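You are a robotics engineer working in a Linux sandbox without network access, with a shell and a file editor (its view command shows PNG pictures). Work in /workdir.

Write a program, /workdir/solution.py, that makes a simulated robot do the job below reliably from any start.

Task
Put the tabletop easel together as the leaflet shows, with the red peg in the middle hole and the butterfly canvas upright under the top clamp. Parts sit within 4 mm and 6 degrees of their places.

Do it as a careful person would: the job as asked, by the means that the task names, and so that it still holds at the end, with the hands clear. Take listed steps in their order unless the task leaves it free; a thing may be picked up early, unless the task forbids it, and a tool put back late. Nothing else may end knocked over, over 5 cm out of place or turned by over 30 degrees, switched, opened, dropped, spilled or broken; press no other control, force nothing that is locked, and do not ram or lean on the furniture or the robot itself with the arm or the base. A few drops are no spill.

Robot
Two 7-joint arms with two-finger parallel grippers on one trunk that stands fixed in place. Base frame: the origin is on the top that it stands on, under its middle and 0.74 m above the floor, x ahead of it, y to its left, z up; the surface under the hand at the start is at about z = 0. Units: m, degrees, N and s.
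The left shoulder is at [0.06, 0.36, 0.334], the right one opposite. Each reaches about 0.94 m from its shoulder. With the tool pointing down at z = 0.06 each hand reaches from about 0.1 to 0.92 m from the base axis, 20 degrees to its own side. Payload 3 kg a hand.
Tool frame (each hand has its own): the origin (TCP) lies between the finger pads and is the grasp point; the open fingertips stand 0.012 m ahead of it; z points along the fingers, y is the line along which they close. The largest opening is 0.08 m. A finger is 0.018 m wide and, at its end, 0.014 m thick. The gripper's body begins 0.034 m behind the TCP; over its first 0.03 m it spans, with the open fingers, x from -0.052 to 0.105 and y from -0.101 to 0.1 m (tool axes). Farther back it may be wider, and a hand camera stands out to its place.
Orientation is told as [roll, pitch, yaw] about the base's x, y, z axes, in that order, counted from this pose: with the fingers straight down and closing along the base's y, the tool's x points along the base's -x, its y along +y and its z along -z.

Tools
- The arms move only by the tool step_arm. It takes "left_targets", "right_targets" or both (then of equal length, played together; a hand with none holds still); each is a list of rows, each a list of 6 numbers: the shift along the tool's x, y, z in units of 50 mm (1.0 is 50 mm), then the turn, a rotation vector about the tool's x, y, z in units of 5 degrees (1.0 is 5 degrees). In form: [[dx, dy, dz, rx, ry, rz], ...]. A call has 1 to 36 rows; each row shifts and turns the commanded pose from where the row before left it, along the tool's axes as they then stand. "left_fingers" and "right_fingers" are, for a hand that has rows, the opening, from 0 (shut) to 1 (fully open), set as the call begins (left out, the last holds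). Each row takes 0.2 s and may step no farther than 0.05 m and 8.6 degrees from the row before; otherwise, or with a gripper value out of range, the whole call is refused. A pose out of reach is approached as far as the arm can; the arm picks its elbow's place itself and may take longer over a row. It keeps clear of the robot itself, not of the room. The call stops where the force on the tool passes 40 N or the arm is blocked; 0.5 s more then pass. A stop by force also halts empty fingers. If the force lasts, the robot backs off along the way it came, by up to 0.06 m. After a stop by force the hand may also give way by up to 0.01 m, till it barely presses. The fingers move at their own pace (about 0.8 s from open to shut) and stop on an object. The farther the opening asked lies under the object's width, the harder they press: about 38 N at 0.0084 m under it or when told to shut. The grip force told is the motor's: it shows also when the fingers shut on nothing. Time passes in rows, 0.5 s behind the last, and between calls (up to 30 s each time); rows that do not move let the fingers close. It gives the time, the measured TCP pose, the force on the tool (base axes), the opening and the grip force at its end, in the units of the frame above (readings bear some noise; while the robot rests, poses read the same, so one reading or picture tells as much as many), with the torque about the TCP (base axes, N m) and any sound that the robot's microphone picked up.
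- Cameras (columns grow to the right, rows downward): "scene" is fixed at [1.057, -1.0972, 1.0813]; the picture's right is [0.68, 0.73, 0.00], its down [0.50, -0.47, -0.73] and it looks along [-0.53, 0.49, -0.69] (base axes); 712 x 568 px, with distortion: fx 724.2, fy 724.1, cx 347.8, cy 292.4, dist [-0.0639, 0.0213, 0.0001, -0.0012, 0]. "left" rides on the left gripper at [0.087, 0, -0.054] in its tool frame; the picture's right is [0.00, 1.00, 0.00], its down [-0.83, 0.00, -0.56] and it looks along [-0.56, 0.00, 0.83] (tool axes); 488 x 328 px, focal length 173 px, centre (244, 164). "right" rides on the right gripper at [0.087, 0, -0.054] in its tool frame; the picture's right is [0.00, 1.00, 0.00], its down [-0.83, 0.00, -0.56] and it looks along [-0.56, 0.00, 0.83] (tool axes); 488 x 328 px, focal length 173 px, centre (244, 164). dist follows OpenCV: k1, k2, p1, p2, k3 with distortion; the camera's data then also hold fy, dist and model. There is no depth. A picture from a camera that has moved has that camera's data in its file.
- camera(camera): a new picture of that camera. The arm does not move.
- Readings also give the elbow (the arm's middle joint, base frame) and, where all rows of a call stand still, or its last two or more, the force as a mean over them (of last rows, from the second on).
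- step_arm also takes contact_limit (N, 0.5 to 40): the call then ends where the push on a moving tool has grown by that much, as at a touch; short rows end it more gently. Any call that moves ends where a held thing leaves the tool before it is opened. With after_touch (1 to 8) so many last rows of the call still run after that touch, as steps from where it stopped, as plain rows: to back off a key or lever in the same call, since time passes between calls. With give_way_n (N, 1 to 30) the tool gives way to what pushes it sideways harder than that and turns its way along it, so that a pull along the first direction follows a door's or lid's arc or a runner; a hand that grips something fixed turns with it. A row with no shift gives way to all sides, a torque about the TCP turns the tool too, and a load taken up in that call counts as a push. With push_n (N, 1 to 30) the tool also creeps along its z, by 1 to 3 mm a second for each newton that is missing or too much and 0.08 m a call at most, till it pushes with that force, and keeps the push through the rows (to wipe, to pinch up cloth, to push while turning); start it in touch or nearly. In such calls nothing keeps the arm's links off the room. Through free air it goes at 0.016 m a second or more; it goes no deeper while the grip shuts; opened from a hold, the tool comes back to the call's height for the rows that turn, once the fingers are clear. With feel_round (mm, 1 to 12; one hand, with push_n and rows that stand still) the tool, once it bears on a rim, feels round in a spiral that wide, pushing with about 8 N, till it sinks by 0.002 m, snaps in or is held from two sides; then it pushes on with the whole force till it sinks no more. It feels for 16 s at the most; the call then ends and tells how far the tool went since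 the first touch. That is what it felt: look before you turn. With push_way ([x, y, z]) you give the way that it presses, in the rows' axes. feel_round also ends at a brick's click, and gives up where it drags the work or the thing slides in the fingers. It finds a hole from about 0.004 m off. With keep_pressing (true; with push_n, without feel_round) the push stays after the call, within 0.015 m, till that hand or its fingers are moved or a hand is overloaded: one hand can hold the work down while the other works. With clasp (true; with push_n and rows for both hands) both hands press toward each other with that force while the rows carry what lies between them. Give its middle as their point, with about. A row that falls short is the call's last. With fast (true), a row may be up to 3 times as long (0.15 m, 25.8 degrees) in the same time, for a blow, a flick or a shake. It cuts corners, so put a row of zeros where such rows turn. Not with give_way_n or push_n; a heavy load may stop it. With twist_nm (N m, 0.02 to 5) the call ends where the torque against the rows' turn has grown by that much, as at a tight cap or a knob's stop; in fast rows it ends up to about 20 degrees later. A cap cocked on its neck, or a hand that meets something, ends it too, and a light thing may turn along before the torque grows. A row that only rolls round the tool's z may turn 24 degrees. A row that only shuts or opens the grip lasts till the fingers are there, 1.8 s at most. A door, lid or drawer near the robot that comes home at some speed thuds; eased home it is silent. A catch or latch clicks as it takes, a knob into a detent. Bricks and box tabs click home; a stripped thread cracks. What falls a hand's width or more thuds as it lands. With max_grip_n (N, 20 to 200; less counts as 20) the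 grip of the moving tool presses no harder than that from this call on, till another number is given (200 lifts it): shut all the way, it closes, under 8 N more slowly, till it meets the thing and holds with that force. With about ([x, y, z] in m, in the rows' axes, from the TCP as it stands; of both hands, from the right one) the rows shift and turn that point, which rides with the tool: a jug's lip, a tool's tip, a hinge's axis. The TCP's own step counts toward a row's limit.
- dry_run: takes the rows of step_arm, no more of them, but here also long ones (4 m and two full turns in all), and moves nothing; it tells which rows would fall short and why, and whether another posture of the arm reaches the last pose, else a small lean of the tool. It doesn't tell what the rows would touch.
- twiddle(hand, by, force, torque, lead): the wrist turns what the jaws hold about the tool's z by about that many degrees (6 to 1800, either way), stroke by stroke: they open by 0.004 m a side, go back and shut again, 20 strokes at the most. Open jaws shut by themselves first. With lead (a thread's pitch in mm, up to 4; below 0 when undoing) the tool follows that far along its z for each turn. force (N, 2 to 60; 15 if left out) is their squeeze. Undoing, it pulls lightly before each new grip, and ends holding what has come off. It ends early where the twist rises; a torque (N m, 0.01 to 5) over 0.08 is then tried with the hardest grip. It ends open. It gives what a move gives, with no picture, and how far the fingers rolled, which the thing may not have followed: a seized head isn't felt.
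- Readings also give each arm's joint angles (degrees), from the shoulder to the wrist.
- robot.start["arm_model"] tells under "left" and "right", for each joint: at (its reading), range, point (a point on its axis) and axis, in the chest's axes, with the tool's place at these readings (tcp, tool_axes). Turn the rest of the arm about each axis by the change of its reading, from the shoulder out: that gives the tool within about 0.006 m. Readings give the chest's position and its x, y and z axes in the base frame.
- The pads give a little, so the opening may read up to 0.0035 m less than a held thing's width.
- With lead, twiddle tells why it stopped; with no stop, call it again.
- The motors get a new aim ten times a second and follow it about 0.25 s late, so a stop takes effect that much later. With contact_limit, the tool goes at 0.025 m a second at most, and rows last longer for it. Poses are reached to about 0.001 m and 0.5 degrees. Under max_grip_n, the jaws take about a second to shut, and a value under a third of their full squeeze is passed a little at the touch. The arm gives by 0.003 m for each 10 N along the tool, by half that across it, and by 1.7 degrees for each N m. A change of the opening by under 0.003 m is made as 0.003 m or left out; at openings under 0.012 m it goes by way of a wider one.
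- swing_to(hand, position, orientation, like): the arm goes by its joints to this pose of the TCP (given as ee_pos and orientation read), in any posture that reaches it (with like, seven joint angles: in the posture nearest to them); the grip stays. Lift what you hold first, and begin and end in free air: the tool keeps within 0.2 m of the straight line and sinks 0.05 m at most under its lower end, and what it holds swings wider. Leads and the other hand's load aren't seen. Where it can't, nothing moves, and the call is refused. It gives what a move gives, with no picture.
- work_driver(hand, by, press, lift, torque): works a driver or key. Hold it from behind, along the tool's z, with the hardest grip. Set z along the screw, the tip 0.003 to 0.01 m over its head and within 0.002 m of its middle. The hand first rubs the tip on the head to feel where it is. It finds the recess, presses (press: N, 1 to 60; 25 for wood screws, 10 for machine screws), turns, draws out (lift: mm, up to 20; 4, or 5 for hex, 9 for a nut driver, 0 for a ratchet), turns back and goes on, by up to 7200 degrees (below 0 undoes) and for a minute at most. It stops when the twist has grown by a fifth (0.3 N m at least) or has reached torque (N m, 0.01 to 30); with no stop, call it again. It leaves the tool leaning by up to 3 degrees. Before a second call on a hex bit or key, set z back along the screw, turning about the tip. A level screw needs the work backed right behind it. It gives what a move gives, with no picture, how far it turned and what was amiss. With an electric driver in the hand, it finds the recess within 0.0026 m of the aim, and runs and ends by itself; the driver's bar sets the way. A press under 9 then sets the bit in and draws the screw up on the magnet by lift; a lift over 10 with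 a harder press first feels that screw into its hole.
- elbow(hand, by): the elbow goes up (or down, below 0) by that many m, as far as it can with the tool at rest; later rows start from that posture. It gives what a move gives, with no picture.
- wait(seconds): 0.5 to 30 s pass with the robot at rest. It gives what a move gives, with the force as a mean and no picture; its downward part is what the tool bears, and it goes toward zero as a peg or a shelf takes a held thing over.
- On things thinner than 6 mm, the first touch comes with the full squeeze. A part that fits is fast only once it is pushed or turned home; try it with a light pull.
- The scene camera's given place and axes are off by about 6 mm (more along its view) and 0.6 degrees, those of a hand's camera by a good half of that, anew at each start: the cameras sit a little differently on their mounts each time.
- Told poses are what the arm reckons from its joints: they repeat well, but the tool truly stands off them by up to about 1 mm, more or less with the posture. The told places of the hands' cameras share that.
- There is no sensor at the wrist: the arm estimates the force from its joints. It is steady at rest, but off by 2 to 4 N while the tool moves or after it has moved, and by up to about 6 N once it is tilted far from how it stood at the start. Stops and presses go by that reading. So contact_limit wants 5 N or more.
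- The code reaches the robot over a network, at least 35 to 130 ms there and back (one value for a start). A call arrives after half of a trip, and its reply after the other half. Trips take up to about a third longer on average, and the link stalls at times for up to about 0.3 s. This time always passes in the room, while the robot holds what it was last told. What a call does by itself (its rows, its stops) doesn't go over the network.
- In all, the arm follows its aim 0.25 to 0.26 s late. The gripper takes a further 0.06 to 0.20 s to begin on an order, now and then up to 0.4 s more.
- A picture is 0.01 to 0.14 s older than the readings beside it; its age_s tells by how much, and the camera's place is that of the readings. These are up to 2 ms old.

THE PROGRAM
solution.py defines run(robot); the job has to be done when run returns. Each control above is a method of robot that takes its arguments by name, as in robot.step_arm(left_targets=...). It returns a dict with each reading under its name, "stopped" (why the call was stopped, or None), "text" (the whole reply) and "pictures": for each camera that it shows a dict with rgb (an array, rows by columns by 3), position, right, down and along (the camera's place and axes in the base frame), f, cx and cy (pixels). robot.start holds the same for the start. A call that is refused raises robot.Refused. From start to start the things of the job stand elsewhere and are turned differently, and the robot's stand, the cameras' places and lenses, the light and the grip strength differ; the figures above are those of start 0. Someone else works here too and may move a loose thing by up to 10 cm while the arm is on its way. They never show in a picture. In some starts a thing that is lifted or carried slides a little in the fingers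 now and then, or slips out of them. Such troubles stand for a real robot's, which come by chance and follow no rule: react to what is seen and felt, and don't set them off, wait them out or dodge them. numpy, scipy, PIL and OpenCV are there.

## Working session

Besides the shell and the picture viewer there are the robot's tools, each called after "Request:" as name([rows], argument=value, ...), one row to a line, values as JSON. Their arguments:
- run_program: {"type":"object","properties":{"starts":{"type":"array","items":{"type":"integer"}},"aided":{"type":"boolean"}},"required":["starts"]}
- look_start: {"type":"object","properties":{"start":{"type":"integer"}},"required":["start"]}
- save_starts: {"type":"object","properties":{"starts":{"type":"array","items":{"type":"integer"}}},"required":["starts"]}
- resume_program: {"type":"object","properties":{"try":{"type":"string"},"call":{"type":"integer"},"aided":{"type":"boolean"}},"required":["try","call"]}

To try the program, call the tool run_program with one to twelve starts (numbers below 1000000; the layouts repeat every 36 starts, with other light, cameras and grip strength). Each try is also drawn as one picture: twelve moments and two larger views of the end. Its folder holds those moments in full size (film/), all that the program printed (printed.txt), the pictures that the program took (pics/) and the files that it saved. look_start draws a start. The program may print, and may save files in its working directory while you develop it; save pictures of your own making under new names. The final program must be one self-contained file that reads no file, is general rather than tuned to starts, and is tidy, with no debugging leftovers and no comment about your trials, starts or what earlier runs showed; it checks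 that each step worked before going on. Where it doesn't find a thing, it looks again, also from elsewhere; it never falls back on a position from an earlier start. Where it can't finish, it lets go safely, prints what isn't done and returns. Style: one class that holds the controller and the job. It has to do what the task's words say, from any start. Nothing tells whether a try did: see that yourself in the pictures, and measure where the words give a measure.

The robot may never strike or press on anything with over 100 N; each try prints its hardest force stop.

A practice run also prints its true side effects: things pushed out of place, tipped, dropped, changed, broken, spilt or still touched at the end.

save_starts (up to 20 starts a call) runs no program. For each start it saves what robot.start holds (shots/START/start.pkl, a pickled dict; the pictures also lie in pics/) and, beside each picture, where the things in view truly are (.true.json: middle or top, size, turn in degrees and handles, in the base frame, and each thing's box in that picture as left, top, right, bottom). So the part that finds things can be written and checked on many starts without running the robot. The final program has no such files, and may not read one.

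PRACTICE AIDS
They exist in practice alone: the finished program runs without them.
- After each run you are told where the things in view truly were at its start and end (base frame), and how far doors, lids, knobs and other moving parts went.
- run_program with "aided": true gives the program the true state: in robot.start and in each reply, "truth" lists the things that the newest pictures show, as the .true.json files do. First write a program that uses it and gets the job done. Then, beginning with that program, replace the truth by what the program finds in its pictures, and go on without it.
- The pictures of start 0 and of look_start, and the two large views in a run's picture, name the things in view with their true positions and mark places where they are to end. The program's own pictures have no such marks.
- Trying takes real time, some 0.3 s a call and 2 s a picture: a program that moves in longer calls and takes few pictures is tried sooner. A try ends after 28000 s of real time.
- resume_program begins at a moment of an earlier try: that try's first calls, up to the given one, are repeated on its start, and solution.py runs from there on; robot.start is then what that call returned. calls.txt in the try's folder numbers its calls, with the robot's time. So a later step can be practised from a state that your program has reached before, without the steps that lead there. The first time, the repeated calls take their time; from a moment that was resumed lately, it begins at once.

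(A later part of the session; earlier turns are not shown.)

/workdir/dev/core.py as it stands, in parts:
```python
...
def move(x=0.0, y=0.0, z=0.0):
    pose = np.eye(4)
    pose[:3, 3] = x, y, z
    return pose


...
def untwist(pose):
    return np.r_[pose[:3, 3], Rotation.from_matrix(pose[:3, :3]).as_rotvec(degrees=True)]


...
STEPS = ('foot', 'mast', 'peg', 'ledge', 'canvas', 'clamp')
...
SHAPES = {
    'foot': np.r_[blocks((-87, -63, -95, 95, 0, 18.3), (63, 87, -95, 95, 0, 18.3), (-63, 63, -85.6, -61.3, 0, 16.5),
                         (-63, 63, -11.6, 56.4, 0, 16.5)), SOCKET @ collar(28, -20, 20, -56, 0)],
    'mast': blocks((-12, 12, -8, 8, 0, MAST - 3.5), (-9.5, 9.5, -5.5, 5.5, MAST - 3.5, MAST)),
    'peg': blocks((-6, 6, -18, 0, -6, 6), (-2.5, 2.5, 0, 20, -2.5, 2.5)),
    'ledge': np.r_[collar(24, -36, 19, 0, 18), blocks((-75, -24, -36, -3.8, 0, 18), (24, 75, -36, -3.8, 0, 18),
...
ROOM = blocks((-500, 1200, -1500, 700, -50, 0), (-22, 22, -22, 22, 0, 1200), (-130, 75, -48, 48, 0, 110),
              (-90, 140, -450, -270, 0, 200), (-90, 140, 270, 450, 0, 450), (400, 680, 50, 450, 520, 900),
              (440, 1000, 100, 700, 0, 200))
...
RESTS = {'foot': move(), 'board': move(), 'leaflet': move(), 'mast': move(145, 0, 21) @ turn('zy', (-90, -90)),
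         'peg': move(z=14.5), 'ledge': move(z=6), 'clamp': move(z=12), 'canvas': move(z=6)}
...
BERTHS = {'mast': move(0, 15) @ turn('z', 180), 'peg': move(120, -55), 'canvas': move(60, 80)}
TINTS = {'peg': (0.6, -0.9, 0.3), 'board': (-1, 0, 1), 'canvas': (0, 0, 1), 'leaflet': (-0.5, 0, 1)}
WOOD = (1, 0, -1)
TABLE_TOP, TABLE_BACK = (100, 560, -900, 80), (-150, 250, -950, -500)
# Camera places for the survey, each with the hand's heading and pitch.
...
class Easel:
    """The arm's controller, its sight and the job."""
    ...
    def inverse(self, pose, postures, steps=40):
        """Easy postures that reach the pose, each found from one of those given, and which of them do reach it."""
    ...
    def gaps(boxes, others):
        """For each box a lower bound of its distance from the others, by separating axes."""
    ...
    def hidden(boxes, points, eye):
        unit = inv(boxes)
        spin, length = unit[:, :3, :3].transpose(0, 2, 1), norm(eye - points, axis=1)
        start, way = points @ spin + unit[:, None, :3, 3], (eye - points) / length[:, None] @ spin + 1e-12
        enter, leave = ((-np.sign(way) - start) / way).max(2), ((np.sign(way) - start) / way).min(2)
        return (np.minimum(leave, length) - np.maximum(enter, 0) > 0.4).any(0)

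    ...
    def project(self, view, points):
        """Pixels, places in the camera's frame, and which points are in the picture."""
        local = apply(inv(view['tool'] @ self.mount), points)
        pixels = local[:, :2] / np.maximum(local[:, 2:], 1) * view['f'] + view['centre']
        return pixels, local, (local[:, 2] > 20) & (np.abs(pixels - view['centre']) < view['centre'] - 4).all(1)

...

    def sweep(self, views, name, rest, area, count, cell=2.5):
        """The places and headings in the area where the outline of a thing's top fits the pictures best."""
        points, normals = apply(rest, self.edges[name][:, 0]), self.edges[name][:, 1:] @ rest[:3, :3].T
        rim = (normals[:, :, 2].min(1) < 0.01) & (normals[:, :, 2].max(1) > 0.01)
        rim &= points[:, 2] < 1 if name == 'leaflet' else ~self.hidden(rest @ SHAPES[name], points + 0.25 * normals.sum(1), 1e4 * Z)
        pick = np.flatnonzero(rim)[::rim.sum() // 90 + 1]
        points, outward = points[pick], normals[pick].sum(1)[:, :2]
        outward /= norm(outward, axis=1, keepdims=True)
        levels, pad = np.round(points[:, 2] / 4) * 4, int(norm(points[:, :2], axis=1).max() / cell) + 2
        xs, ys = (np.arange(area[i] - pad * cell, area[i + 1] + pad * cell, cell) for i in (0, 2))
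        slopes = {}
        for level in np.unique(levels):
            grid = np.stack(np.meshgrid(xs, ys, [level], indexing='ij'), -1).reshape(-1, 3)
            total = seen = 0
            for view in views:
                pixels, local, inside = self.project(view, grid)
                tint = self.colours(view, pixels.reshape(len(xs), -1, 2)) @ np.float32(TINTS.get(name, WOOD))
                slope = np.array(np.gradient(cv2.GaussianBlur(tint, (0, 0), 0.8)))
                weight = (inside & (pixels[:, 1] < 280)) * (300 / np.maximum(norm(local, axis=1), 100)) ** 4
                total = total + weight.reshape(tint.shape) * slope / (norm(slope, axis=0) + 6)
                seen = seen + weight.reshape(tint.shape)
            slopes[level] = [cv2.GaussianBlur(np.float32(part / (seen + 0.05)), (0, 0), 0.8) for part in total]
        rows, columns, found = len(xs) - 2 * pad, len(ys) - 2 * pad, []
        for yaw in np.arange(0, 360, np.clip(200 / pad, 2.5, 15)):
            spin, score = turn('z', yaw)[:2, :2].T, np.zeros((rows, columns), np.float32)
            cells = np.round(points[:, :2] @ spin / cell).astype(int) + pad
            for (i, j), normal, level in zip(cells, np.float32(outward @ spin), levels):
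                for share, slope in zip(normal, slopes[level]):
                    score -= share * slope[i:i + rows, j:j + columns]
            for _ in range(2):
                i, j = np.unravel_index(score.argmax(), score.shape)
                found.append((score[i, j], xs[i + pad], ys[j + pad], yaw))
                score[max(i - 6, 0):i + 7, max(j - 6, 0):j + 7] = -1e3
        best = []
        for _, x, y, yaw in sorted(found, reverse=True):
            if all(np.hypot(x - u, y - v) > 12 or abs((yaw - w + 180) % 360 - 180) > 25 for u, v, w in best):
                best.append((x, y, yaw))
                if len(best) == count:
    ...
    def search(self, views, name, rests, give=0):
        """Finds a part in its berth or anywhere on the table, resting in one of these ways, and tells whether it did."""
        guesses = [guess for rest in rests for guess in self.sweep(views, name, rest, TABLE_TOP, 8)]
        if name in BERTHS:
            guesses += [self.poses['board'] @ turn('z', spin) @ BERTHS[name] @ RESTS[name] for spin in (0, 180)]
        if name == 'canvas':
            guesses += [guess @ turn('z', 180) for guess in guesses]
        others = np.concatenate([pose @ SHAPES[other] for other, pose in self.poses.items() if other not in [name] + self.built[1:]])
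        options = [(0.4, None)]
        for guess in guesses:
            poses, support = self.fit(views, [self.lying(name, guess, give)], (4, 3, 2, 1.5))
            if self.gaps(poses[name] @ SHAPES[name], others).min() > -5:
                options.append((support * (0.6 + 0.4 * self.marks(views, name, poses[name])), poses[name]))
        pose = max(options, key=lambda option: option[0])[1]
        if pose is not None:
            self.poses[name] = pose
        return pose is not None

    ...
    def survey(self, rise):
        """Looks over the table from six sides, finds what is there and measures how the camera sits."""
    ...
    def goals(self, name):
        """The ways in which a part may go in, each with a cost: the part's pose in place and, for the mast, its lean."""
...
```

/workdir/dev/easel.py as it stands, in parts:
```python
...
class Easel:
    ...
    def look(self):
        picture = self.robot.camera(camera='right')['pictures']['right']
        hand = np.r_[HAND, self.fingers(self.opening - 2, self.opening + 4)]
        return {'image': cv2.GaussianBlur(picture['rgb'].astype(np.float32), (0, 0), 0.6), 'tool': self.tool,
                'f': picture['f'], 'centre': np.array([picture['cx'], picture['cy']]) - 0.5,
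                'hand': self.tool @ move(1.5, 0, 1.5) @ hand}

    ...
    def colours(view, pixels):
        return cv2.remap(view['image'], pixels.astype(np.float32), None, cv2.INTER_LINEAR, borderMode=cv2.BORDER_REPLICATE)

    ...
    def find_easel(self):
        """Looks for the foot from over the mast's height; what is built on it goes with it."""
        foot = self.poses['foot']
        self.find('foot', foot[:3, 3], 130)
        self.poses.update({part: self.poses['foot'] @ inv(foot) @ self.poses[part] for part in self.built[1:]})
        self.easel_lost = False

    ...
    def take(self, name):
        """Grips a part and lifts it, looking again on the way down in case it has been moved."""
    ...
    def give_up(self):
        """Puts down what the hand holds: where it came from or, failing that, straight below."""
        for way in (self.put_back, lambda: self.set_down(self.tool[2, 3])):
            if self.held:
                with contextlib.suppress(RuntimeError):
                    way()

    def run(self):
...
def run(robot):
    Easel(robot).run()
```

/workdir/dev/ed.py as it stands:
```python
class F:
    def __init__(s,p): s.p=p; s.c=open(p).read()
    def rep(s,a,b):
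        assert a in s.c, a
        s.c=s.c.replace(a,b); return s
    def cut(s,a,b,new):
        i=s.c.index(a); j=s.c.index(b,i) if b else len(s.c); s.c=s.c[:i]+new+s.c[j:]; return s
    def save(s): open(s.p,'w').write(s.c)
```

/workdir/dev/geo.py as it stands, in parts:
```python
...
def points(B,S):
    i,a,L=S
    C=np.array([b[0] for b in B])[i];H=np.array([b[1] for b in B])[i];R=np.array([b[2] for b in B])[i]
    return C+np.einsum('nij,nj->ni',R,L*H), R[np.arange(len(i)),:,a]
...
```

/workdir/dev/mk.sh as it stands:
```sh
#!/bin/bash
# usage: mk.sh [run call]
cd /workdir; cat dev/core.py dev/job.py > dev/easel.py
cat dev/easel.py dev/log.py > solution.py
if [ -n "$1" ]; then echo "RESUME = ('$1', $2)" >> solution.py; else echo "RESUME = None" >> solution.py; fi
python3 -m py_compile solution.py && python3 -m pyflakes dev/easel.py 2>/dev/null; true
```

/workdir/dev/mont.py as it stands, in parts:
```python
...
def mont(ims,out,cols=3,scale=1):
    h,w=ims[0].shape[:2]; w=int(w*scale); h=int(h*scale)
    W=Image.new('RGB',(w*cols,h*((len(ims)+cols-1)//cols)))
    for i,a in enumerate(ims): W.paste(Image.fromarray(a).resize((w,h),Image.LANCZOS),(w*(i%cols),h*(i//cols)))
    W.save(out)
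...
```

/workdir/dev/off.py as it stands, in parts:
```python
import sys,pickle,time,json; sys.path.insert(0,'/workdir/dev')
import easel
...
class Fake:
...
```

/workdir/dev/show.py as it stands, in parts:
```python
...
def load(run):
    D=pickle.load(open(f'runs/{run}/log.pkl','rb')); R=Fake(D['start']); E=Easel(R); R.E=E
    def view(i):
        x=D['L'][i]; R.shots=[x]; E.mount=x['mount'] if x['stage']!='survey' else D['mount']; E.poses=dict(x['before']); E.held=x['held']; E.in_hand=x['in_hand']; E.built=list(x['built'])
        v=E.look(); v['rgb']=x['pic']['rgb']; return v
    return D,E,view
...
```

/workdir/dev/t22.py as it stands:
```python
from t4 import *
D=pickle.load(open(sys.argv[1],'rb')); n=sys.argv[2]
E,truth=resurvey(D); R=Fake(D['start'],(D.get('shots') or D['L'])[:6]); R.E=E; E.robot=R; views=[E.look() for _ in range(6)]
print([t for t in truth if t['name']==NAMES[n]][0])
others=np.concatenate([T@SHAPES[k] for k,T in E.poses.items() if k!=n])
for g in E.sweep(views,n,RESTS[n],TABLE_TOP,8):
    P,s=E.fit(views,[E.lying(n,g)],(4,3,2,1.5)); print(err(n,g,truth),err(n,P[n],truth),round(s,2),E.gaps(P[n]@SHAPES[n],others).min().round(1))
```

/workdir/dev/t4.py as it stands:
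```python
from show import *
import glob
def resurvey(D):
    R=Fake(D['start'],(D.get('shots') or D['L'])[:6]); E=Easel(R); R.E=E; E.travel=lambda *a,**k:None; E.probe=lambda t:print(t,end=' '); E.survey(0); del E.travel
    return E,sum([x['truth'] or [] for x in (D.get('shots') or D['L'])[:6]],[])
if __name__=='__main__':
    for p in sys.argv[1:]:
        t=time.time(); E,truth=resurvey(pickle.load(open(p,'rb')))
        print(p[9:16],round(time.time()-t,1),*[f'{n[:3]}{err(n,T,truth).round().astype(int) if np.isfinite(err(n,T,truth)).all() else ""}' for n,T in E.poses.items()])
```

```bash
cd /workdir; python3 - <<'E'
import sys; sys.path.insert(0,'/workdir/dev')
from ed import F
f=F('/workdir/dev/core.py')
f.rep("    def sweep(self",'''    def neighbours(self, name):
        """The boxes of the table and of the other parts that are known to lie on it."""
        return np.concatenate([ROOM[:1]] + [pose @ SHAPES[other] for other, pose in self.poses.items()
                                            if other in STEPS and other not in [name] + self.built[1:]])

    def sweep(self''')
f.rep("""        slopes = {}
        for level in np.unique(levels):
            grid = np.stack(np.meshgrid(xs, ys, [level], indexing='ij'), -1).reshape(-1, 3)
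""","""        floor, slopes = np.stack(np.meshgrid(xs, ys, [0], indexing='ij'), -1).reshape(-1, 3), {}
        taken = self.hidden(self.neighbours(name), floor, 1e5 * Z).reshape(len(xs), -1)
        free = 1 - cv2.dilate(taken.astype(np.uint8), np.ones((3, 3)))
        for level in np.unique(levels):
""")
f.rep("self.project(view, grid)","self.project(view, floor + level * Z)")
f.rep("np.float32(part / (seen + 0.05))","np.float32(free * part / (seen + 0.05))")
f.cut("        others = np.concatenate([pose @ SHAPES[other] for other, pose in self.poses.items() if other not in [name] + self.built[1:]])","        options = [(0.4","")
f.rep("self.gaps(poses[name] @ SHAPES[name], others)","self.gaps(poses[name] @ SHAPES[name], self.neighbours(name))")
f.rep("TABLE_TOP, TABLE_BACK = (100, 560, -900, 80)","TABLE_TOP, TABLE_BACK = (100, 580, -900, 120)")
f.save()
E
dev/mk.sh;  python3 dev/t22.py runs/020_start51/log.pkl ledge;  python3 dev/t4.py runs/020_start{48,53,55,56,57,58,59}/log.pkl runs/007_start{37,38,39,40,41,42,44,45,46,47}/survey.pkl | sed -E 's/(boa|lea)\[[^]]*\]//g; s/ +/ /g'
```

```text
survey 0.70 {'name': 'canvas ledge', 'centre': [0.424, -0.358, 0.018], 'size': [0.15, 0.055, 0.025], 'yaw': -156.0, 'tilt': 5, 'foot_top_z': [-0.001, 0.037]}
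[-128.1   74.4    0.5 -121.6] [-128.8   75.6   -4.1 -123.1] 0.23 -8.9
[-120.6  126.9    0.5 -121.6] [-122.3  128.5   -2.8 -123.1] 0.14 -13.3
[-297.4 -188.     0.5   72.5] [-296.  -191.2    0.6   68.7] 0.53 -8.2
[-294.3 -240.5    0.5   90.1] [-293.1 -241.7   -1.7   88.7] 0.37 -14.1
[-316.3 -343.1    0.5 -139.3] [-315.5 -346.9    0.5 -137.9] 0.27 -14.7
[ -24.8   45.6    0.5 -174.6] [ -22.9   48.4    4.1 -176.1] 0.16 -3.1
[-295.5 -239.8    0.5 -115.8] [-292.8 -242.8   -1.2 -110.5] 0.34 -9.9
[-295.5 -269.8    0.5 -115.8] [-298.  -271.4    0.  -114.1] 0.2 -8.9
survey 0.70 start48 7.8 foo[ 0 -1 0 0] can[0 0 0 0] mas[0 0 0 0] led[-244 -288 -3 119] cla[ 1 1 1 -1] peg[ 0 0 1 -2]
survey 0.78 start53 7.2 foo[ 0 -1 -1 0] can[0 0 0 0] mas[0 0 1 0] led[1 0 1 1] cla[ 1 -1 2 0] peg[ 0 -1 -1 4]
survey 0.79 start55 7.5 foo[-1 0 0 0] can[-1 1 0 0] mas[0 0 1 0] led[0 0 1 0] cla[0 0 2 0] peg[ 0 -1 1 1]
survey 0.75 start56 7.7 foo[ 0 -1 0 0] can[ 0 1 -1 0] mas[0 0 0 0] led[1 0 0 0] cla[ 1 0 -1 -1] peg[ 1 0 0 -1]
survey 0.79 start57 7.6 foo[ 0 -1 -1 0] can[ 0 0 -1 0] mas[1 0 0 0] led[ 0 -1 -1 0] cla[ 1 -1 1 -1] peg[ 1 -1 0 2]
survey 0.74 start58 7.5 foo[-1 0 0 0] lea can[0 1 0 0] mas[0 0 0 0] led[ 0 0 -1 0] cla[1 1 0 0] peg[ 1 1 0 -2]
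survey 0.75 start59 7.1 foo[0 1 0 0] can[0 0 0 1] mas[0 0 1 0] led[0 0 1 0] cla[ 0 -1 1 1] peg[ 0 0 -1 2]
survey 0.73 start37 7.0 foo[0 0 0 0] lea can[-1 0 -1 0] mas[ 0 0 -1 0] led[ 0 0 -1 0] cla[-1 0 -1 0] peg[-1 0 -1 1]
survey 0.79 start38 7.1 foo[ 0 0 -1 0] can[-1 1 0 0] mas[-1 1 1 0] led[-1 0 0 0] cla[-1 0 2 0] peg[ 0 0 1 -1]
survey 0.74 start39 7.1 foo[ 1 -1 1 0] can[ 1 -1 1 1] mas[0 0 0 0] led[0 0 0 0] cla[ 1 -1 2 0] peg[0 0 0 1]
survey 0.78 start40 7.4 foo[ 0 1 -1 0] lea can[0 1 0 0] mas[0 1 0 0] led[0 1 0 0] cla[ 0 0 0 -1] peg[0 1 0 0]
survey 0.73 start41 7.9 foo[0 0 1 0] lea can[ 0 -1 0 0] mas[-1 0 0 0] led[0 0 0 0] cla[0 0 1 0] peg[-1 0 0 -2]
survey 0.67 start42 7.3 foo[0 0 1 0] can[0 1 0 1] mas[0 0 0 0] led[0 0 1 0] cla[0 1 1 0] peg[ 0 1 0 -1]
survey 0.70 start44 7.2 foo[0 0 0 0] lea can[0 0 0 0] mas[-1 0 0 0] led[0 0 0 0] cla[0 0 0 0] peg[ 0 0 0 -1]
survey 0.77 start45 7.8 foo[0 0 0 0] can[-1 0 0 0] mas[-1 0 0 0] led[0 0 1 0] cla[0 0 1 0] peg[ 0 0 0 -1]
survey 0.75 start46 7.6 foo[-1 -1 -1 0] can[ 0 0 -1 0] mas[0 0 0 0] led[ 0 -1 0 0] cla[0 0 1 0] peg[ 0 0 -1 -2]
survey 0.74 start47 7.5 foo[-1 -1 0 0] lea can[-2 1 0 0] mas[-1 0 1 0] led[0 0 1 0] cla[0 0 1 0] peg[ 0 1 0 -3]
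```

```bash
cd /workdir; cat > dev/t23.py <<'E'
from t4 import *
ims=[]
for p in sys.argv[2:]:
    D=pickle.load(open(p,'rb')); n=sys.argv[1]
    E,truth=resurvey(D); R=Fake(D['start'],(D.get('shots') or D['L'])[:6]); R.E=E; E.robot=R; views=[E.look() for _ in range(6)]
    c=np.multiply([t for t in truth if t['name']==NAMES[n]][0]['centre'],1000)
    g=np.stack(np.meshgrid(np.arange(-110,110.)+c[0],np.arange(-110,110.)+c[1],[22],indexing='ij'),-1).reshape(-1,3)
    for v in views:
        px,_,ins=E.project(v,g); ims.append((E.colours(v,px.reshape(220,220,2))*ins.reshape(220,220,1)).clip(0,255).astype(np.uint8))
mont(ims,'v/m.png',6,1)
E
python3 dev/t23.py ledge runs/020_start{51,48}/log.pkl
```

```text
survey 0.70 survey 0.70 
```

View /workdir/v/m.png

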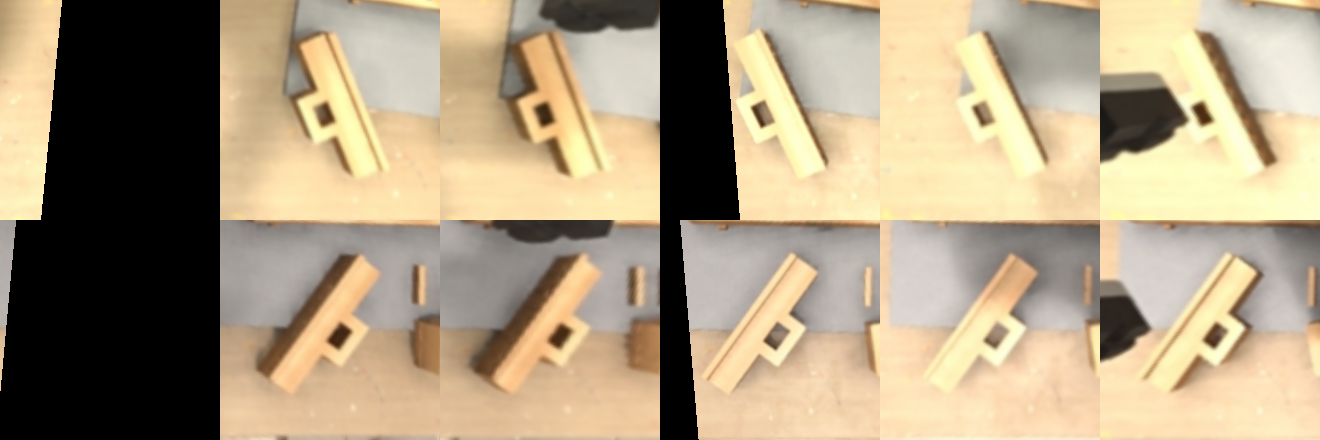

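```bash
cd /workdir; cp dev/core.py /tmp/core_tint.py; python3 - <<'E'
import sys; sys.path.insert(0,'/workdir/dev')
from ed import F
f=F('/workdir/dev/core.py')
f.cut("        points, outward = points[pick]","        levels, pad","""        points, outward = points[pick], normals[pick].sum(1) @ (1, 1j, 0)
""")
f.cut("                tint = self.colours(view","        rows, columns, found","""                image = self.colours(view, pixels.reshape(len(xs), -1, 2)) @ np.float32(TINTS.get(name, WOOD)).T
                slope = np.array(np.gradient(cv2.GaussianBlur(image, (0, 0), 0.8), axis=(0, 1)))
                weight = (inside & (pixels[:, 1] < 280)) * (300 / np.maximum(norm(local, axis=1), 100)) ** 4
                weight = np.float32(weight).reshape(len(xs), -1, 1)
                total = total + weight * slope / (norm(slope, axis=(0, 3))[..., None] + 6)
                seen = seen + weight
            # With its angle doubled, a slope counts the same whichever side of the edge is the brighter.
            slope = (total[0] + 1j * total[1]) / (seen + 0.05)
            slope = free * (slope ** 2).sum(2) / (norm(slope, axis=2) + 1e-6)
            slopes[level] = [cv2.GaussianBlur(np.float32(part), (0, 0), 0.8) for part in (slope.real, slope.imag)]
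""")
f.cut("            for (i, j), normal, level in zip(cells","            for _ in range(2):","""            doubled = np.complex64(np.exp(2j * (np.angle(outward) + np.radians(yaw))))
            for (i, j), normal, level in zip(cells, doubled, levels):
                for share, slope in zip((normal.real, normal.imag), slopes[level]):
                    score += share * slope[i:i + rows, j:j + columns]
""")
f.cut("TINTS = {","TABLE_TOP","""TINTS = {'peg': [(0.6, -0.9, 0.3), (0.1, 0.1, 0.1)]}
WOOD = [(1, 0, -1), (0.33, 0.33, 0.33)]
""")
f.save()
E
dev/mk.sh; cat > dev/t24.py <<'E'
from t4 import *
import os
from multiprocessing import Pool
def job(p):
    D=pickle.load(open(p,'rb')); shots=(D.get('shots') or D['L'])[:6]
    if len(shots)<6: return ''
    R=Fake(D['start'],shots); E=Easel(R); R.E=E; views=[E.look() for _ in range(6)]; truth=sum([x['truth'] or [] for x in shots],[]); out=[]
    for n in ('board','foot','leaflet','canvas','mast','ledge','clamp','peg'):
        G=E.sweep(views,n,RESTS[n],TABLE_BACK if n=='leaflet' else TABLE_TOP,12); r='-'
        for k,g in enumerate(G):
            e=err(n,g,truth)
            if np.isnan(e).any(): r='?'; break
            if n=='leaflet': e[:2]=(g[:2,1]@e[:2],0)
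            if n in('board','canvas'): e[3]=(e[3]+90)%180-90
            if norm(e[:2])<10 and abs(e[3])<14:
                r=k
                if n in STEPS: E.poses[n]=g
                break
        out.append(f'{r}')
    return p[14:16]+':'+','.join(out)
if __name__=='__main__':
    print(' '.join(Pool(2).map(job,sorted(glob.glob('runs/007*/survey.pkl')+glob.glob('runs/020*/log.pkl')))))
E
export OMP_NUM_THREADS=1 OPENBLAS_NUM_THREADS=1; time python3 dev/t24.py
```

```text
36:0,0,0,-,0,0,0,0 37:0,0,?,0,0,0,0,0 38:0,0,0,-,0,0,0,0 39:0,0,0,-,0,0,0,0 40:0,0,?,0,0,0,0,0 41:2,0,?,-,0,0,0,1 42:0,0,0,9,1,0,0,0 43:0,0,1,0,0,0,0,0 44:0,0,?,0,0,0,0,3 45:0,0,0,-,0,0,0,0 46:0,0,1,-,1,0,0,2 47:0,0,?,-,1,0,0,0 48:3,0,0,2,1,0,0,-  50:0,0,0,0,0,0,0,0 51:0,0,0,8,0,0,0,6 52:0,0,0,0,0,0,0,0 53:0,0,0,0,0,0,0,0 54:0,0,0,0,0,0,0,0 55:0,0,0,0,0,0,0,2 56:0,0,1,0,0,0,0,0 57:0,0,0,0,0,0,0,0 58:0,0,?,6,0,0,0,0 59:0,0,1,2,0,0,0,0
real	1m8.339s
user	2m4.838s
sys	0m4.746s
```

```bash
cd /workdir; python3 - <<'E'
import sys; sys.path.insert(0,'/workdir/dev')
from ed import F
f=F('/workdir/dev/core.py')
f.cut("TINTS = {","TABLE_TOP","""TINTS = {'peg': [(0.6, -0.9, 0.3)], 'board': [(-1, 0, 1)], 'canvas': [(0, 0, 1)], 'leaflet': [(-0.5, 0, 1)]}
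WOOD = [(1, 0, -1), (0.33, 0.33, 0.33)]
""")
f.rep("points, outward = points[pick], normals[pick].sum(1) @ (1, 1j, 0)\n","""points, inward = points[pick], np.angle(-normals[pick].sum(1) @ (1, 1j, 0))
        # Wood may look lighter or darker than the table: with its angle doubled, an edge counts the same either way.
        fold = 1 if name in TINTS else 2
""")
f.rep("            # With its angle doubled, a slope counts the same whichever side of the edge is the brighter.\n","")
f.rep("(slope ** 2).sum(2) / (norm(slope, axis=2) + 1e-6)","(slope ** fold).sum(2) / (norm(slope, axis=2) + 1e-6) ** (fold - 1)")
f.rep("""            doubled = np.complex64(np.exp(2j * (np.angle(outward) + np.radians(yaw))))
            for (i, j), normal, level in zip(cells, doubled, levels):""","""            for (i, j), normal, level in zip(cells, np.complex64(np.exp(1j * fold * (inward + np.radians(yaw)))), levels):""")
f.save()
E
dev/mk.sh; export OMP_NUM_THREADS=1 OPENBLAS_NUM_THREADS=1; python3 dev/t24.py; python3 dev/t4.py runs/020_start{48,51}/log.pkl
```

```text
multiprocessing.pool.RemoteTraceback: 
"""
Traceback (most recent call last):
  File "/workdir/dev/t24.py", line 9, in job
    G=E.sweep(views,n,RESTS[n],TABLE_BACK if n=='leaflet' else TABLE_TOP,12); r='-'
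  File "/workdir/dev/easel.py", line 499, in sweep
    total = total + weight * slope / (norm(slope, axis=(0, 3))[..., None] + 6)
                    ~~~~~~~^~~~~~~
ValueError: operands could not be broadcast together with shapes (354,570,1) (2,354,570) 
"""

The above exception was the direct cause of the following exception:

Traceback (most recent call last):
  File "/workdir/dev/t24.py", line 22, in <module>
    print(' '.join(Pool(2).map(job,sorted(glob.glob('runs/007*/survey.pkl')+glob.glob('runs/020*/log.pkl')))))
                   ~~~~~~~~~~~^^^^^^^^^^^^^^^^^^^^^^^^^^^^^^^^^^^^^^^^^^^^^^^^^^^^^^^^^^^^^^^^^^^^^^^^^^^^^^
ValueError: operands could not be broadcast together with shapes (354,570,1) (2,354,570) 
Traceback (most recent call last):
  File "/workdir/dev/t4.py", line 8, in <module>
    t=time.time(); E,truth=resurvey(pickle.load(open(p,'rb')))
                           ~~~~~~~~^^^^^^^^^^^^^^^^^^^^^^^^^^^
  File "/workdir/dev/t4.py", line 4, in resurvey
    R=Fake(D['start'],(D.get('shots') or D['L'])[:6]); E=Easel(R); R.E=E; E.travel=lambda *a,**k:None; E.probe=lambda t:print(t,end=' '); E.survey(0); del E.travel
                                                                                                                                          ~~~~~~~~^^^
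  File "/workdir/dev/easel.py", line 580, in survey
    groups = [self.lying(name, self.sweep(views, name, RESTS[name], TABLE_TOP, 1)[0]) for name in ('board', 'foot')]
                               ~~~~~~~~~~^^^^^^^^^^^^^^^^^^^^^^^^^^^^^^^^^^^^^^^^
  File "/workdir/dev/easel.py", line 499, in sweep
    total = total + weight * slope / (norm(slope, axis=(0, 3))[..., None] + 6)
                    ~~~~~~~^~~~~~~
ValueError: operands could not be broadcast together with shapes (354,570,1) (2,354,570) 
```

Request:
run_program(starts=[48,49,50,51,54,56], aided=true)

```text
start 48: the program ran to its end; ended at 19 s after 18 calls; force stops 0; side effects: none; picture: runs/022_start48/film.png
truly, at the start (base frame, m): easel foot middle [0.384, -0.606, 0.035], turned -159.0 degrees; easel mast middle [0.313, -0.251, 0.021], turned 179.0 degrees; ledge peg middle [0.385, -0.132, 0.015], turned 89.0 degrees; canvas ledge middle [0.431, -0.315, 0.019], turned -36.0 degrees; butterfly canvas middle [0.249, -0.189, 0.071], turned 89.0 degrees; top clamp middle [0.444, -0.188, 0.014], turned 9.0 degrees; easel parts board middle [0.328, -0.251, 0.01], turned 89.0 degrees
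truly, at the end (base frame, m): easel foot middle [0.384, -0.606, 0.035], turned -159.0 degrees; easel mast middle [0.313, -0.251, 0.021], turned 179.0 degrees; ledge peg middle [0.385, -0.132, 0.015], turned 89.0 degrees; canvas ledge middle [0.431, -0.315, 0.019], turned -36.0 degrees; butterfly canvas middle [0.249, -0.189, 0.071], turned 89.0 degrees; top clamp middle [0.444, -0.188, 0.014], turned 9.0 degrees; easel parts board middle [0.328, -0.251, 0.01], turned 89.0 degrees
.py", line 1069, in f
    try: return getattr(Easel, m)(s, *a, **k)
                ~~~~~~~~~~~~~~~~~^^^^^^^^^^^^
  File "solution.py", line 580, in survey
    groups = [self.lying(name, self.sweep(views, name, RESTS[name], TABLE_TOP, 1)[0]) for name in ('board', 'foot')]
                               ~~~~~~~~~~^^^^^^^^^^^^^^^^^^^^^^^^^^^^^^^^^^^^^^^^
  File "solution.py", line 499, in sweep
    total = total + weight * slope / (norm(slope, axis=(0, 3))[..., None] + 6)
                    ~~~~~~~^~~~~~~
ValueError: operands could not be broadcast together with shapes (354,570,1) (2,354,570) 

built 0 cpu 0

start 49: the program ran to its end; ended at 19 s after 17 calls; force stops 0; side effects: none; picture: runs/022_start49/film.png
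truly, at the start (base frame, m): easel foot middle [0.276, -0.609, 0.035], turned 171.0 degrees; easel mast middle [0.32, -0.252, 0.021], turned 179.0 degrees; ledge peg middle [0.392, -0.133, 0.015], turned 89.0 degrees; canvas ledge middle [0.438, -0.362, 0.018], turned 125.0 degrees; butterfly canvas middle [0.256, -0.19, 0.071], turned 89.0 degrees; top clamp middle [0.398, -0.202, 0.02], turned 89.0 degrees; easel parts board middle [0.335, -0.252, 0.01], turned 89.0 degrees
truly, at the end (base frame, m): easel foot middle [0.276, -0.609, 0.035], turned 171.0 degrees; easel mast middle [0.32, -0.252, 0.021], turned 179.0 degrees; ledge peg middle [0.392, -0.133, 0.015], turned 89.0 degrees; canvas ledge middle [0.438, -0.362, 0.018], turned 125.0 degrees; butterfly canvas middle [0.256, -0.19, 0.071], turned 89.0 degrees; top clamp middle [0.398, -0.202, 0.02], turned 89.0 degrees; easel parts board middle [0.335, -0.252, 0.01], turned 89.0 degrees
.py", line 1069, in f
    try: return getattr(Easel, m)(s, *a, **k)
                ~~~~~~~~~~~~~~~~~^^^^^^^^^^^^
  File "solution.py", line 580, in survey
    groups = [self.lying(name, self.sweep(views, name, RESTS[name], TABLE_TOP, 1)[0]) for name in ('board', 'foot')]
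                               ~~~~~~~~~~^^^^^^^^^^^^^^^^^^^^^^^^^^^^^^^^^^^^^^^^
  File "solution.py", line 499, in sweep
    total = total + weight * slope / (norm(slope, axis=(0, 3))[..., None] + 6)
                    ~~~~~~~^~~~~~~
ValueError: operands could not be broadcast together with shapes (354,570,1) (2,354,570) 

built 0 cpu 0

start 50: the program ran to its end; ended at 19 s after 18 calls; force stops 0; side effects: none; picture: runs/022_start50/film.png
truly, at the start (base frame, m): easel foot middle [0.305, -0.611, 0.035], turned -37.0 degrees; easel mast middle [0.331, -0.253, 0.021], turned -177.0 degrees; ledge peg middle [0.393, -0.13, 0.015], turned 93.0 degrees; canvas ledge middle [0.415, -0.329, 0.019], turned 93.0 degrees; butterfly canvas middle [0.263, -0.197, 0.071], turned 93.0 degrees; top clamp middle [0.437, -0.205, 0.017], turned 80.0 degrees; easel parts board middle [0.346, -0.253, 0.01], turned 93.0 degrees
truly, at the end (base frame, m): easel foot middle [0.305, -0.611, 0.035], turned -37.0 degrees; easel mast middle [0.331, -0.253, 0.021], turned -177.0 degrees; ledge peg middle [0.393, -0.13, 0.015], turned 93.0 degrees; canvas ledge middle [0.415, -0.329, 0.019], turned 93.0 degrees; butterfly canvas middle [0.263, -0.197, 0.071], turned 93.0 degrees; top clamp middle [0.437, -0.205, 0.017], turned 80.0 degrees; easel parts board middle [0.346, -0.253, 0.01], turned 93.0 degrees
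.py", line 1069, in f
    try: return getattr(Easel, m)(s, *a, **k)
                ~~~~~~~~~~~~~~~~~^^^^^^^^^^^^
  File "solution.py", line 580, in survey
    groups = [self.lying(name, self.sweep(views, name, RESTS[name], TABLE_TOP, 1)[0]) for name in ('board', 'foot')]
                               ~~~~~~~~~~^^^^^^^^^^^^^^^^^^^^^^^^^^^^^^^^^^^^^^^^
  File "solution.py", line 499, in sweep
    total = total + weight * slope / (norm(slope, axis=(0, 3))[..., None] + 6)
                    ~~~~~~~^~~~~~~
ValueError: operands could not be broadcast together with shapes (354,570,1) (2,354,570) 

built 0 cpu 0

start 51: the program ran to its end; ended at 19 s after 18 calls; force stops 0; side effects: none; picture: runs/022_start51/film.png
truly, at the start (base frame, m): easel foot middle [0.296, -0.585, 0.035], turned -7.0 degrees; easel mast middle [0.318, -0.211, 0.021], turned 172.0 degrees; ledge peg middle [0.404, -0.102, 0.015], turned 82.0 degrees; canvas ledge middle [0.424, -0.358, 0.018], turned -156.0 degrees; butterfly canvas middle [0.262, -0.142, 0.071], turned 82.0 degrees; top clamp middle [0.441, -0.193, 0.016], turned -32.0 degrees; easel parts board middle [0.333, -0.213, 0.01], turned 82.0 degrees
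truly, at the end (base frame, m): easel foot middle [0.296, -0.585, 0.035], turned -7.0 degrees; easel mast middle [0.318, -0.211, 0.021], turned 172.0 degrees; ledge peg middle [0.404, -0.102, 0.015], turned 82.0 degrees; canvas ledge middle [0.424, -0.358, 0.018], turned -156.0 degrees; butterfly canvas middle [0.262, -0.142, 0.071], turned 82.0 degrees; top clamp middle [0.441, -0.193, 0.016], turned -32.0 degrees; easel parts board middle [0.333, -0.213, 0.01], turned 82.0 degrees
.py", line 1069, in f
    try: return getattr(Easel, m)(s, *a, **k)
                ~~~~~~~~~~~~~~~~~^^^^^^^^^^^^
  File "solution.py", line 580, in survey
    groups = [self.lying(name, self.sweep(views, name, RESTS[name], TABLE_TOP, 1)[0]) for name in ('board', 'foot')]
                               ~~~~~~~~~~^^^^^^^^^^^^^^^^^^^^^^^^^^^^^^^^^^^^^^^^
  File "solution.py", line 499, in sweep
    total = total + weight * slope / (norm(slope, axis=(0, 3))[..., None] + 6)
                    ~~~~~~~^~~~~~~
ValueError: operands could not be broadcast together with shapes (354,570,1) (2,354,570) 

built 0 cpu 0

start 54: the program ran to its end; ended at 20 s after 18 calls; force stops 0; side effects: none; picture: runs/022_start54/film.png
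truly, at the start (base frame, m): easel foot middle [0.27, -0.543, 0.035], turned 101.0 degrees; easel mast middle [0.317, -0.235, 0.021], turned -176.0 degrees; ledge peg middle [0.378, -0.111, 0.015], turned 94.0 degrees; canvas ledge middle [0.429, -0.338, 0.019], turned 77.0 degrees; butterfly canvas middle [0.248, -0.18, 0.071], turned 94.0 degrees; top clamp middle [0.446, -0.168, 0.013], turned -41.0 degrees
truly, at the end (base frame, m): easel foot middle [0.27, -0.543, 0.035], turned 101.0 degrees; easel mast middle [0.317, -0.235, 0.021], turned -176.0 degrees; ledge peg middle [0.378, -0.111, 0.015], turned 94.0 degrees; canvas ledge middle [0.429, -0.338, 0.019], turned 77.0 degrees; butterfly canvas middle [0.248, -0.18, 0.071], turned 94.0 degrees; top clamp middle [0.446, -0.168, 0.013], turned -41.0 degrees; easel parts board middle [0.332, -0.234, 0.01], turned 94.0 degrees
.py", line 1069, in f
    try: return getattr(Easel, m)(s, *a, **k)
                ~~~~~~~~~~~~~~~~~^^^^^^^^^^^^
  File "solution.py", line 580, in survey
    groups = [self.lying(name, self.sweep(views, name, RESTS[name], TABLE_TOP, 1)[0]) for name in ('board', 'foot')]
                               ~~~~~~~~~~^^^^^^^^^^^^^^^^^^^^^^^^^^^^^^^^^^^^^^^^
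  File "solution.py", line 499, in sweep
    total = total + weight * slope / (norm(slope, axis=(0, 3))[..., None] + 6)
                    ~~~~~~~^~~~~~~
ValueError: operands could not be broadcast together with shapes (354,570,1) (2,354,570) 

built 0 cpu 0

start 56: the program ran to its end; ended at 20 s after 17 calls; force stops 0; side effects: none; picture: runs/022_start56/film.png
truly, at the start (base frame, m): easel foot middle [0.369, -0.573, 0.035], turned 133.0 degrees; easel mast middle [0.318, -0.25, 0.021], turned -177.0 degrees; ledge peg middle [0.38, -0.126, 0.015], turned 93.0 degrees; canvas ledge middle [0.401, -0.326, 0.019], turned 93.0 degrees; butterfly canvas middle [0.25, -0.194, 0.071], turned 93.0 degrees; top clamp middle [0.391, -0.194, 0.02], turned 93.0 degrees; easel parts board middle [0.333, -0.249, 0.01], turned 93.0 degrees
truly, at the end (base frame, m): easel foot middle [0.369, -0.573, 0.035], turned 133.0 degrees; easel mast middle [0.318, -0.25, 0.021], turned -177.0 degrees; ledge peg middle [0.38, -0.126, 0.015], turned 93.0 degrees; canvas ledge middle [0.401, -0.326, 0.019], turned 93.0 degrees; butterfly canvas middle [0.25, -0.194, 0.071], turned 93.0 degrees; top clamp middle [0.391, -0.194, 0.02], turned 93.0 degrees; easel parts board middle [0.333, -0.249, 0.01], turned 93.0 degrees
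.py", line 1069, in f
    try: return getattr(Easel, m)(s, *a, **k)
                ~~~~~~~~~~~~~~~~~^^^^^^^^^^^^
  File "solution.py", line 580, in survey
    groups = [self.lying(name, self.sweep(views, name, RESTS[name], TABLE_TOP, 1)[0]) for name in ('board', 'foot')]
                               ~~~~~~~~~~^^^^^^^^^^^^^^^^^^^^^^^^^^^^^^^^^^^^^^^^
  File "solution.py", line 499, in sweep
    total = total + weight * slope / (norm(slope, axis=(0, 3))[..., None] + 6)
                    ~~~~~~~^~~~~~~
ValueError: operands could not be broadcast together with shapes (354,570,1) (2,354,570) 

built 0 cpu 0
```

```bash
cd /workdir; python3 - <<'E'
import sys; sys.path.insert(0,'/workdir/dev')
from ed import F
f=F('/workdir/dev/core.py')
f.rep("np.gradient(cv2.GaussianBlur(image, (0, 0), 0.8), axis=(0, 1))","np.gradient(np.atleast_3d(cv2.GaussianBlur(image, (0, 0), 0.8)), axis=(0, 1))")
f.save()
E
dev/mk.sh; export OMP_NUM_THREADS=1 OPENBLAS_NUM_THREADS=1; python3 dev/t24.py 2>&1 | tail -3; python3 dev/t4.py runs/020_start{48,51}/log.pkl 2>&1 | tail -3
cat > dev/dry.py <<'E'
"""Dry run of the whole job with a kinematic stand-in: catches coding slips only."""
from show import *
D=pickle.load(open('runs/020_start52/log.pkl','rb')); R=Fake(D['start'],D['L'][:6]); E=Easel(R); R.E=E
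E.travel=lambda *a,**k:None; E.survey(0); del E.travel
last=dict(E.look.__func__(type('o',(),dict(robot=Fake(D['start'],D['L'][:1]),fingers=E.fingers,opening=80,tool=E.tool))) if 0 else {})
def swing(h,pose,q):
    if h=='right': E.tool=E.aim=pose; E.joints=np.array(q)
def slide(goal,step=20,touch=None,about=0):
    if touch and E.held in ('mast','ledge','canvas','clamp') and E.built:
        g=E.goals(E.held)[0][1]; h=(inv(g)@goal@E.in_hand)[2,3]
        if -12<h<-3: goal=move(*-h*g[:3,2])@goal; E.tool=E.aim=goal; return True
    E.joints=E.inverse(goal,E.joints[None])[0][0]; E.tool=E.aim=goal
plan=E.plan_grasp
def pg(n): r=plan(n); E.w=r[1]; print(n,untwist(r[0]).round()); return r
def jaws(o): E.opening=o or E.w
E.swing,E.slide,E.plan_grasp,E.jaws,E.prepare=swing,slide,pg,jaws,lambda:None
E.look=lambda:{}; E.fit=lambda v,g,*a,**k:({n:p for x in g for n,p in x[0].items()},0.7)
E.run()
E.held=None; E.built=E.built[:3]; E.search=lambda *a:True; E.find_easel(); E.poses['ledge']=D['snaps'][min(D['snaps'])]['poses']['ledge']; E.poses.pop('canvas'); E.poses.pop('clamp'); E.take('ledge'); E.give_up(); print('ok')
E
python3 dev/dry.py 2>&1 | tail -12
```

```text
36:0,0,0,8,0,0,0,0 37:0,0,?,0,0,0,0,0 38:0,0,0,4,0,0,0,0 39:0,0,0,-,0,0,0,0 40:0,0,?,0,0,0,0,0 41:0,0,?,-,0,0,0,0 42:0,0,0,2,1,0,0,0 43:0,0,0,0,0,0,0,0 44:0,0,?,0,0,0,0,0 45:0,0,0,-,0,0,0,0 46:0,0,0,4,1,0,0,0 47:0,0,?,-,1,0,0,0 48:0,0,0,2,1,0,0,-  50:0,0,0,0,0,0,0,0 51:0,0,0,-,0,0,0,- 52:0,0,0,0,0,0,0,0 53:0,0,0,0,0,0,0,0 54:0,0,0,2,0,0,0,0 55:0,0,0,0,0,0,0,0 56:0,0,0,0,0,0,0,0 57:0,0,0,0,0,0,0,0 58:0,0,?,2,0,0,0,0 59:0,0,0,3,0,0,0,0
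survey 0.72 start48 8.2 boa[0 0 1 0] foo[ 0 -1  0  0] lea[-4 -8  0  0] can[0 0 0 0] mas[0 0 0 0] led[0 0 1 0] cla[ 1  1  1 -1] peg[ 0  0  1 -2]
survey 0.71 start51 7.9 boa[0 0 1 0] foo[-1  0 -1  0] lea[-3  4  0  0] can[0 0 0 0] mas[0 0 0 0] led[0 1 0 1] cla[0 0 0 0] peg[-1  0  1 -2]
foot [   0.   25.   50.   -2. -167.   18.]
mast [  0.   2. 276. 105. 105. -36.]
peg [   0.  -16.    8. -116.  116.   21.]
ledge [  62.  -20.   17.   -0. -135.   -0.]
canvas [  47.    0.  113.   -0. -138.   -0.]
clamp [   0.  -20.   17. -109. -109.  -31.]
The easel is put together.
ledge [  62.  -20.   17.   -0. -135.   -0.]
ok
```

Request:
run_program(starts=[48,49,50,51,54,56], aided=true)

```text
start 48: the program ran to its end; ended at 310 s after 208 calls; force stops 0; side effects: none; picture: runs/023_start48/film.png
truly, at the start (base frame, m): easel foot middle [0.384, -0.606, 0.035], turned -159.0 degrees; easel mast middle [0.313, -0.251, 0.021], turned 179.0 degrees; ledge peg middle [0.385, -0.132, 0.015], turned 89.0 degrees; canvas ledge middle [0.431, -0.315, 0.019], turned -36.0 degrees; butterfly canvas middle [0.249, -0.189, 0.071], turned 89.0 degrees; top clamp middle [0.444, -0.188, 0.014], turned 9.0 degrees; easel parts board middle [0.328, -0.251, 0.01], turned 89.0 degrees
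truly, at the end (base frame, m): easel foot middle [0.371, -0.688, 0.035], turned -170.0 degrees; easel mast middle [0.38, -0.739, 0.169], turned -170.0 degrees; ledge peg middle [0.377, -0.719, 0.114], turned -155.0 degrees; canvas ledge middle [0.377, -0.723, 0.135], turned -170.0 degrees; butterfly canvas middle [0.378, -0.731, 0.205], turned -169.0 degrees; top clamp middle [0.382, -0.753, 0.272], turned -170.0 degrees; easel leaflet middle [0.111, -0.715, 0.133], turned 82.0 degrees; easel parts board middle [0.328, -0.251, 0.01], turned 89.0 degrees
Setback: the canvas slipped out of the fingers.
The easel is put together.
built 6 cpu 21

start 49: the program ran to its end; ended at 294 s after 197 calls; force stops 0; side effects: none; picture: runs/023_start49/film.png
truly, at the start (base frame, m): easel foot middle [0.276, -0.609, 0.035], turned 171.0 degrees; easel mast middle [0.32, -0.252, 0.021], turned 179.0 degrees; ledge peg middle [0.392, -0.133, 0.015], turned 89.0 degrees; canvas ledge middle [0.438, -0.362, 0.018], turned 125.0 degrees; butterfly canvas middle [0.256, -0.19, 0.071], turned 89.0 degrees; top clamp middle [0.398, -0.202, 0.02], turned 89.0 degrees; easel parts board middle [0.335, -0.252, 0.01], turned 89.0 degrees
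truly, at the end (base frame, m): easel foot middle [0.376, -0.691, 0.035], turned -170.0 degrees; easel mast middle [0.385, -0.742, 0.169], turned 10.0 degrees; ledge peg middle [0.381, -0.722, 0.114], turned -155.0 degrees; canvas ledge middle [0.382, -0.725, 0.135], turned -170.0 degrees; butterfly canvas middle [0.384, -0.733, 0.205], turned -170.0 degrees; top clamp middle [0.388, -0.757, 0.272], turned -170.0 degrees; easel parts board middle [0.335, -0.252, 0.01], turned 89.0 degrees
Setback: the mast slipped out of the fingers.
Setback: the clamp is not where it was.
The easel is put together.
built 6 cpu 22

start 50: the program ran to its end; ended at 304 s after 210 calls; force stops 0; side effects: none; picture: runs/023_start50/film.png
truly, at the start (base frame, m): easel foot middle [0.305, -0.611, 0.035], turned -37.0 degrees; easel mast middle [0.331, -0.253, 0.021], turned -177.0 degrees; ledge peg middle [0.393, -0.13, 0.015], turned 93.0 degrees; canvas ledge middle [0.415, -0.329, 0.019], turned 93.0 degrees; butterfly canvas middle [0.263, -0.197, 0.071], turned 93.0 degrees; top clamp middle [0.437, -0.205, 0.017], turned 80.0 degrees; easel parts board middle [0.346, -0.253, 0.01], turned 93.0 degrees
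truly, at the end (base frame, m): easel foot middle [0.388, -0.69, 0.035], turned -170.0 degrees; easel mast middle [0.397, -0.741, 0.169], turned -170.0 degrees; ledge peg middle [0.393, -0.721, 0.114], turned -155.0 degrees; canvas ledge middle [0.395, -0.724, 0.135], turned -170.0 degrees; butterfly canvas middle [0.395, -0.732, 0.205], turned -170.0 degrees; top clamp middle [0.4, -0.755, 0.272], turned -170.0 degrees; easel parts board middle [0.346, -0.253, 0.01], turned 93.0 degrees
Setback: the foot slipped out of the fingers.
Setback: the clamp slipped out of the fingers.
The easel is put together.
built 6 cpu 23

start 51: the program ran to its end; ended at 270 s after 175 calls; force stops 0; side effects: none; picture: runs/023_start51/film.png
truly, at the start (base frame, m): easel foot middle [0.296, -0.585, 0.035], turned -7.0 degrees; easel mast middle [0.318, -0.211, 0.021], turned 172.0 degrees; ledge peg middle [0.404, -0.102, 0.015], turned 82.0 degrees; canvas ledge middle [0.424, -0.358, 0.018], turned -156.0 degrees; butterfly canvas middle [0.262, -0.142, 0.071], turned 82.0 degrees; top clamp middle [0.441, -0.193, 0.016], turned -32.0 degrees; easel parts board middle [0.333, -0.213, 0.01], turned 82.0 degrees
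truly, at the end (base frame, m): easel foot middle [0.373, -0.691, 0.035], turned -170.0 degrees; easel mast middle [0.381, -0.742, 0.169], turned -170.0 degrees; ledge peg middle [0.378, -0.722, 0.114], turned -155.0 degrees; canvas ledge middle [0.379, -0.726, 0.135], turned -170.0 degrees; butterfly canvas middle [0.378, -0.734, 0.205], turned -170.0 degrees; top clamp middle [0.384, -0.756, 0.272], turned -170.0 degrees; easel leaflet middle [0.073, -0.724, 0.133], turned 92.0 degrees
Setback: the mast did not go into its place.
The easel is put together.
built 6 cpu 20

start 54: the program ran to its end; ended at 602 s after 425 calls; force stops 0; side effects: easel board is still touched; picture: runs/023_start54/film.png
truly, at the start (base frame, m): easel foot middle [0.27, -0.543, 0.035], turned 101.0 degrees; easel mast middle [0.317, -0.235, 0.021], turned -176.0 degrees; ledge peg middle [0.378, -0.111, 0.015], turned 94.0 degrees; canvas ledge middle [0.429, -0.338, 0.019], turned 77.0 degrees; butterfly canvas middle [0.248, -0.18, 0.071], turned 94.0 degrees; top clamp middle [0.446, -0.168, 0.013], turned -41.0 degrees
truly, at the end (base frame, m): easel foot middle [0.372, -0.69, 0.035], turned -170.0 degrees; easel mast middle [0.381, -0.741, 0.169], turned -170.0 degrees; canvas ledge middle [0.378, -0.725, 0.135], turned -170.0 degrees; butterfly canvas middle [0.381, -0.732, 0.206], turned -170.0 degrees; top clamp middle [0.448, -0.164, 0.013], turned -40.0 degrees; easel parts board middle [0.33, -0.235, 0.01], turned 94.0 degrees
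Setback: the foot slipped out of the fingers.
Setback: the mast did not go into its place.
Setback: the ledge slipped out of the fingers.
Setback: the ledge did not go into its place.
Setback: the clamp slipped out of the fingers.
Setback: the fingers met something on their way to the clamp.
Setback: the fingers met something on their way to the clamp.
Setback: the fingers met something on their way to the clamp.
Setback: the fingers met something on their way to the clamp.
Setback: the fingers met something on their way to the clamp.
Setback: the fingers met something on their way to the clamp.
Setback: the fingers did not close on the clamp.
Setback: the clamp is not where it was.
Setback: the fingers met something on their way to the clamp.
Setback: the fingers met something on their way to the clamp.
Setback: the fingers met something on their way to the clamp.
Setback: the fingers did not close on the clamp.
Setback: the clamp is not where it was.
Stopped: the clamp would not go into its place. Not in place: clamp.
built 5 cpu 49

start 56: the program ran to its end; ended at 274 s after 167 calls; force stops 0; side effects: none; picture: runs/023_start56/film.png
truly, at the start (base frame, m): easel foot middle [0.369, -0.573, 0.035], turned 133.0 degrees; easel mast middle [0.318, -0.25, 0.021], turned -177.0 degrees; ledge peg middle [0.38, -0.126, 0.015], turned 93.0 degrees; canvas ledge middle [0.401, -0.326, 0.019], turned 93.0 degrees; butterfly canvas middle [0.25, -0.194, 0.071], turned 93.0 degrees; top clamp middle [0.391, -0.194, 0.02], turned 93.0 degrees; easel parts board middle [0.333, -0.249, 0.01], turned 93.0 degrees
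truly, at the end (base frame, m): easel foot middle [0.373, -0.69, 0.035], turned -170.0 degrees; easel mast middle [0.382, -0.741, 0.169], turned -170.0 degrees; ledge peg middle [0.379, -0.721, 0.114], turned -155.0 degrees; canvas ledge middle [0.379, -0.726, 0.135], turned -170.0 degrees; butterfly canvas middle [0.378, -0.733, 0.205], turned -170.0 degrees; top clamp middle [0.385, -0.756, 0.272], turned -170.0 degrees; easel parts board middle [0.333, -0.249, 0.01], turned 93.0 degrees
The easel is put together.
built 6 cpu 28
```

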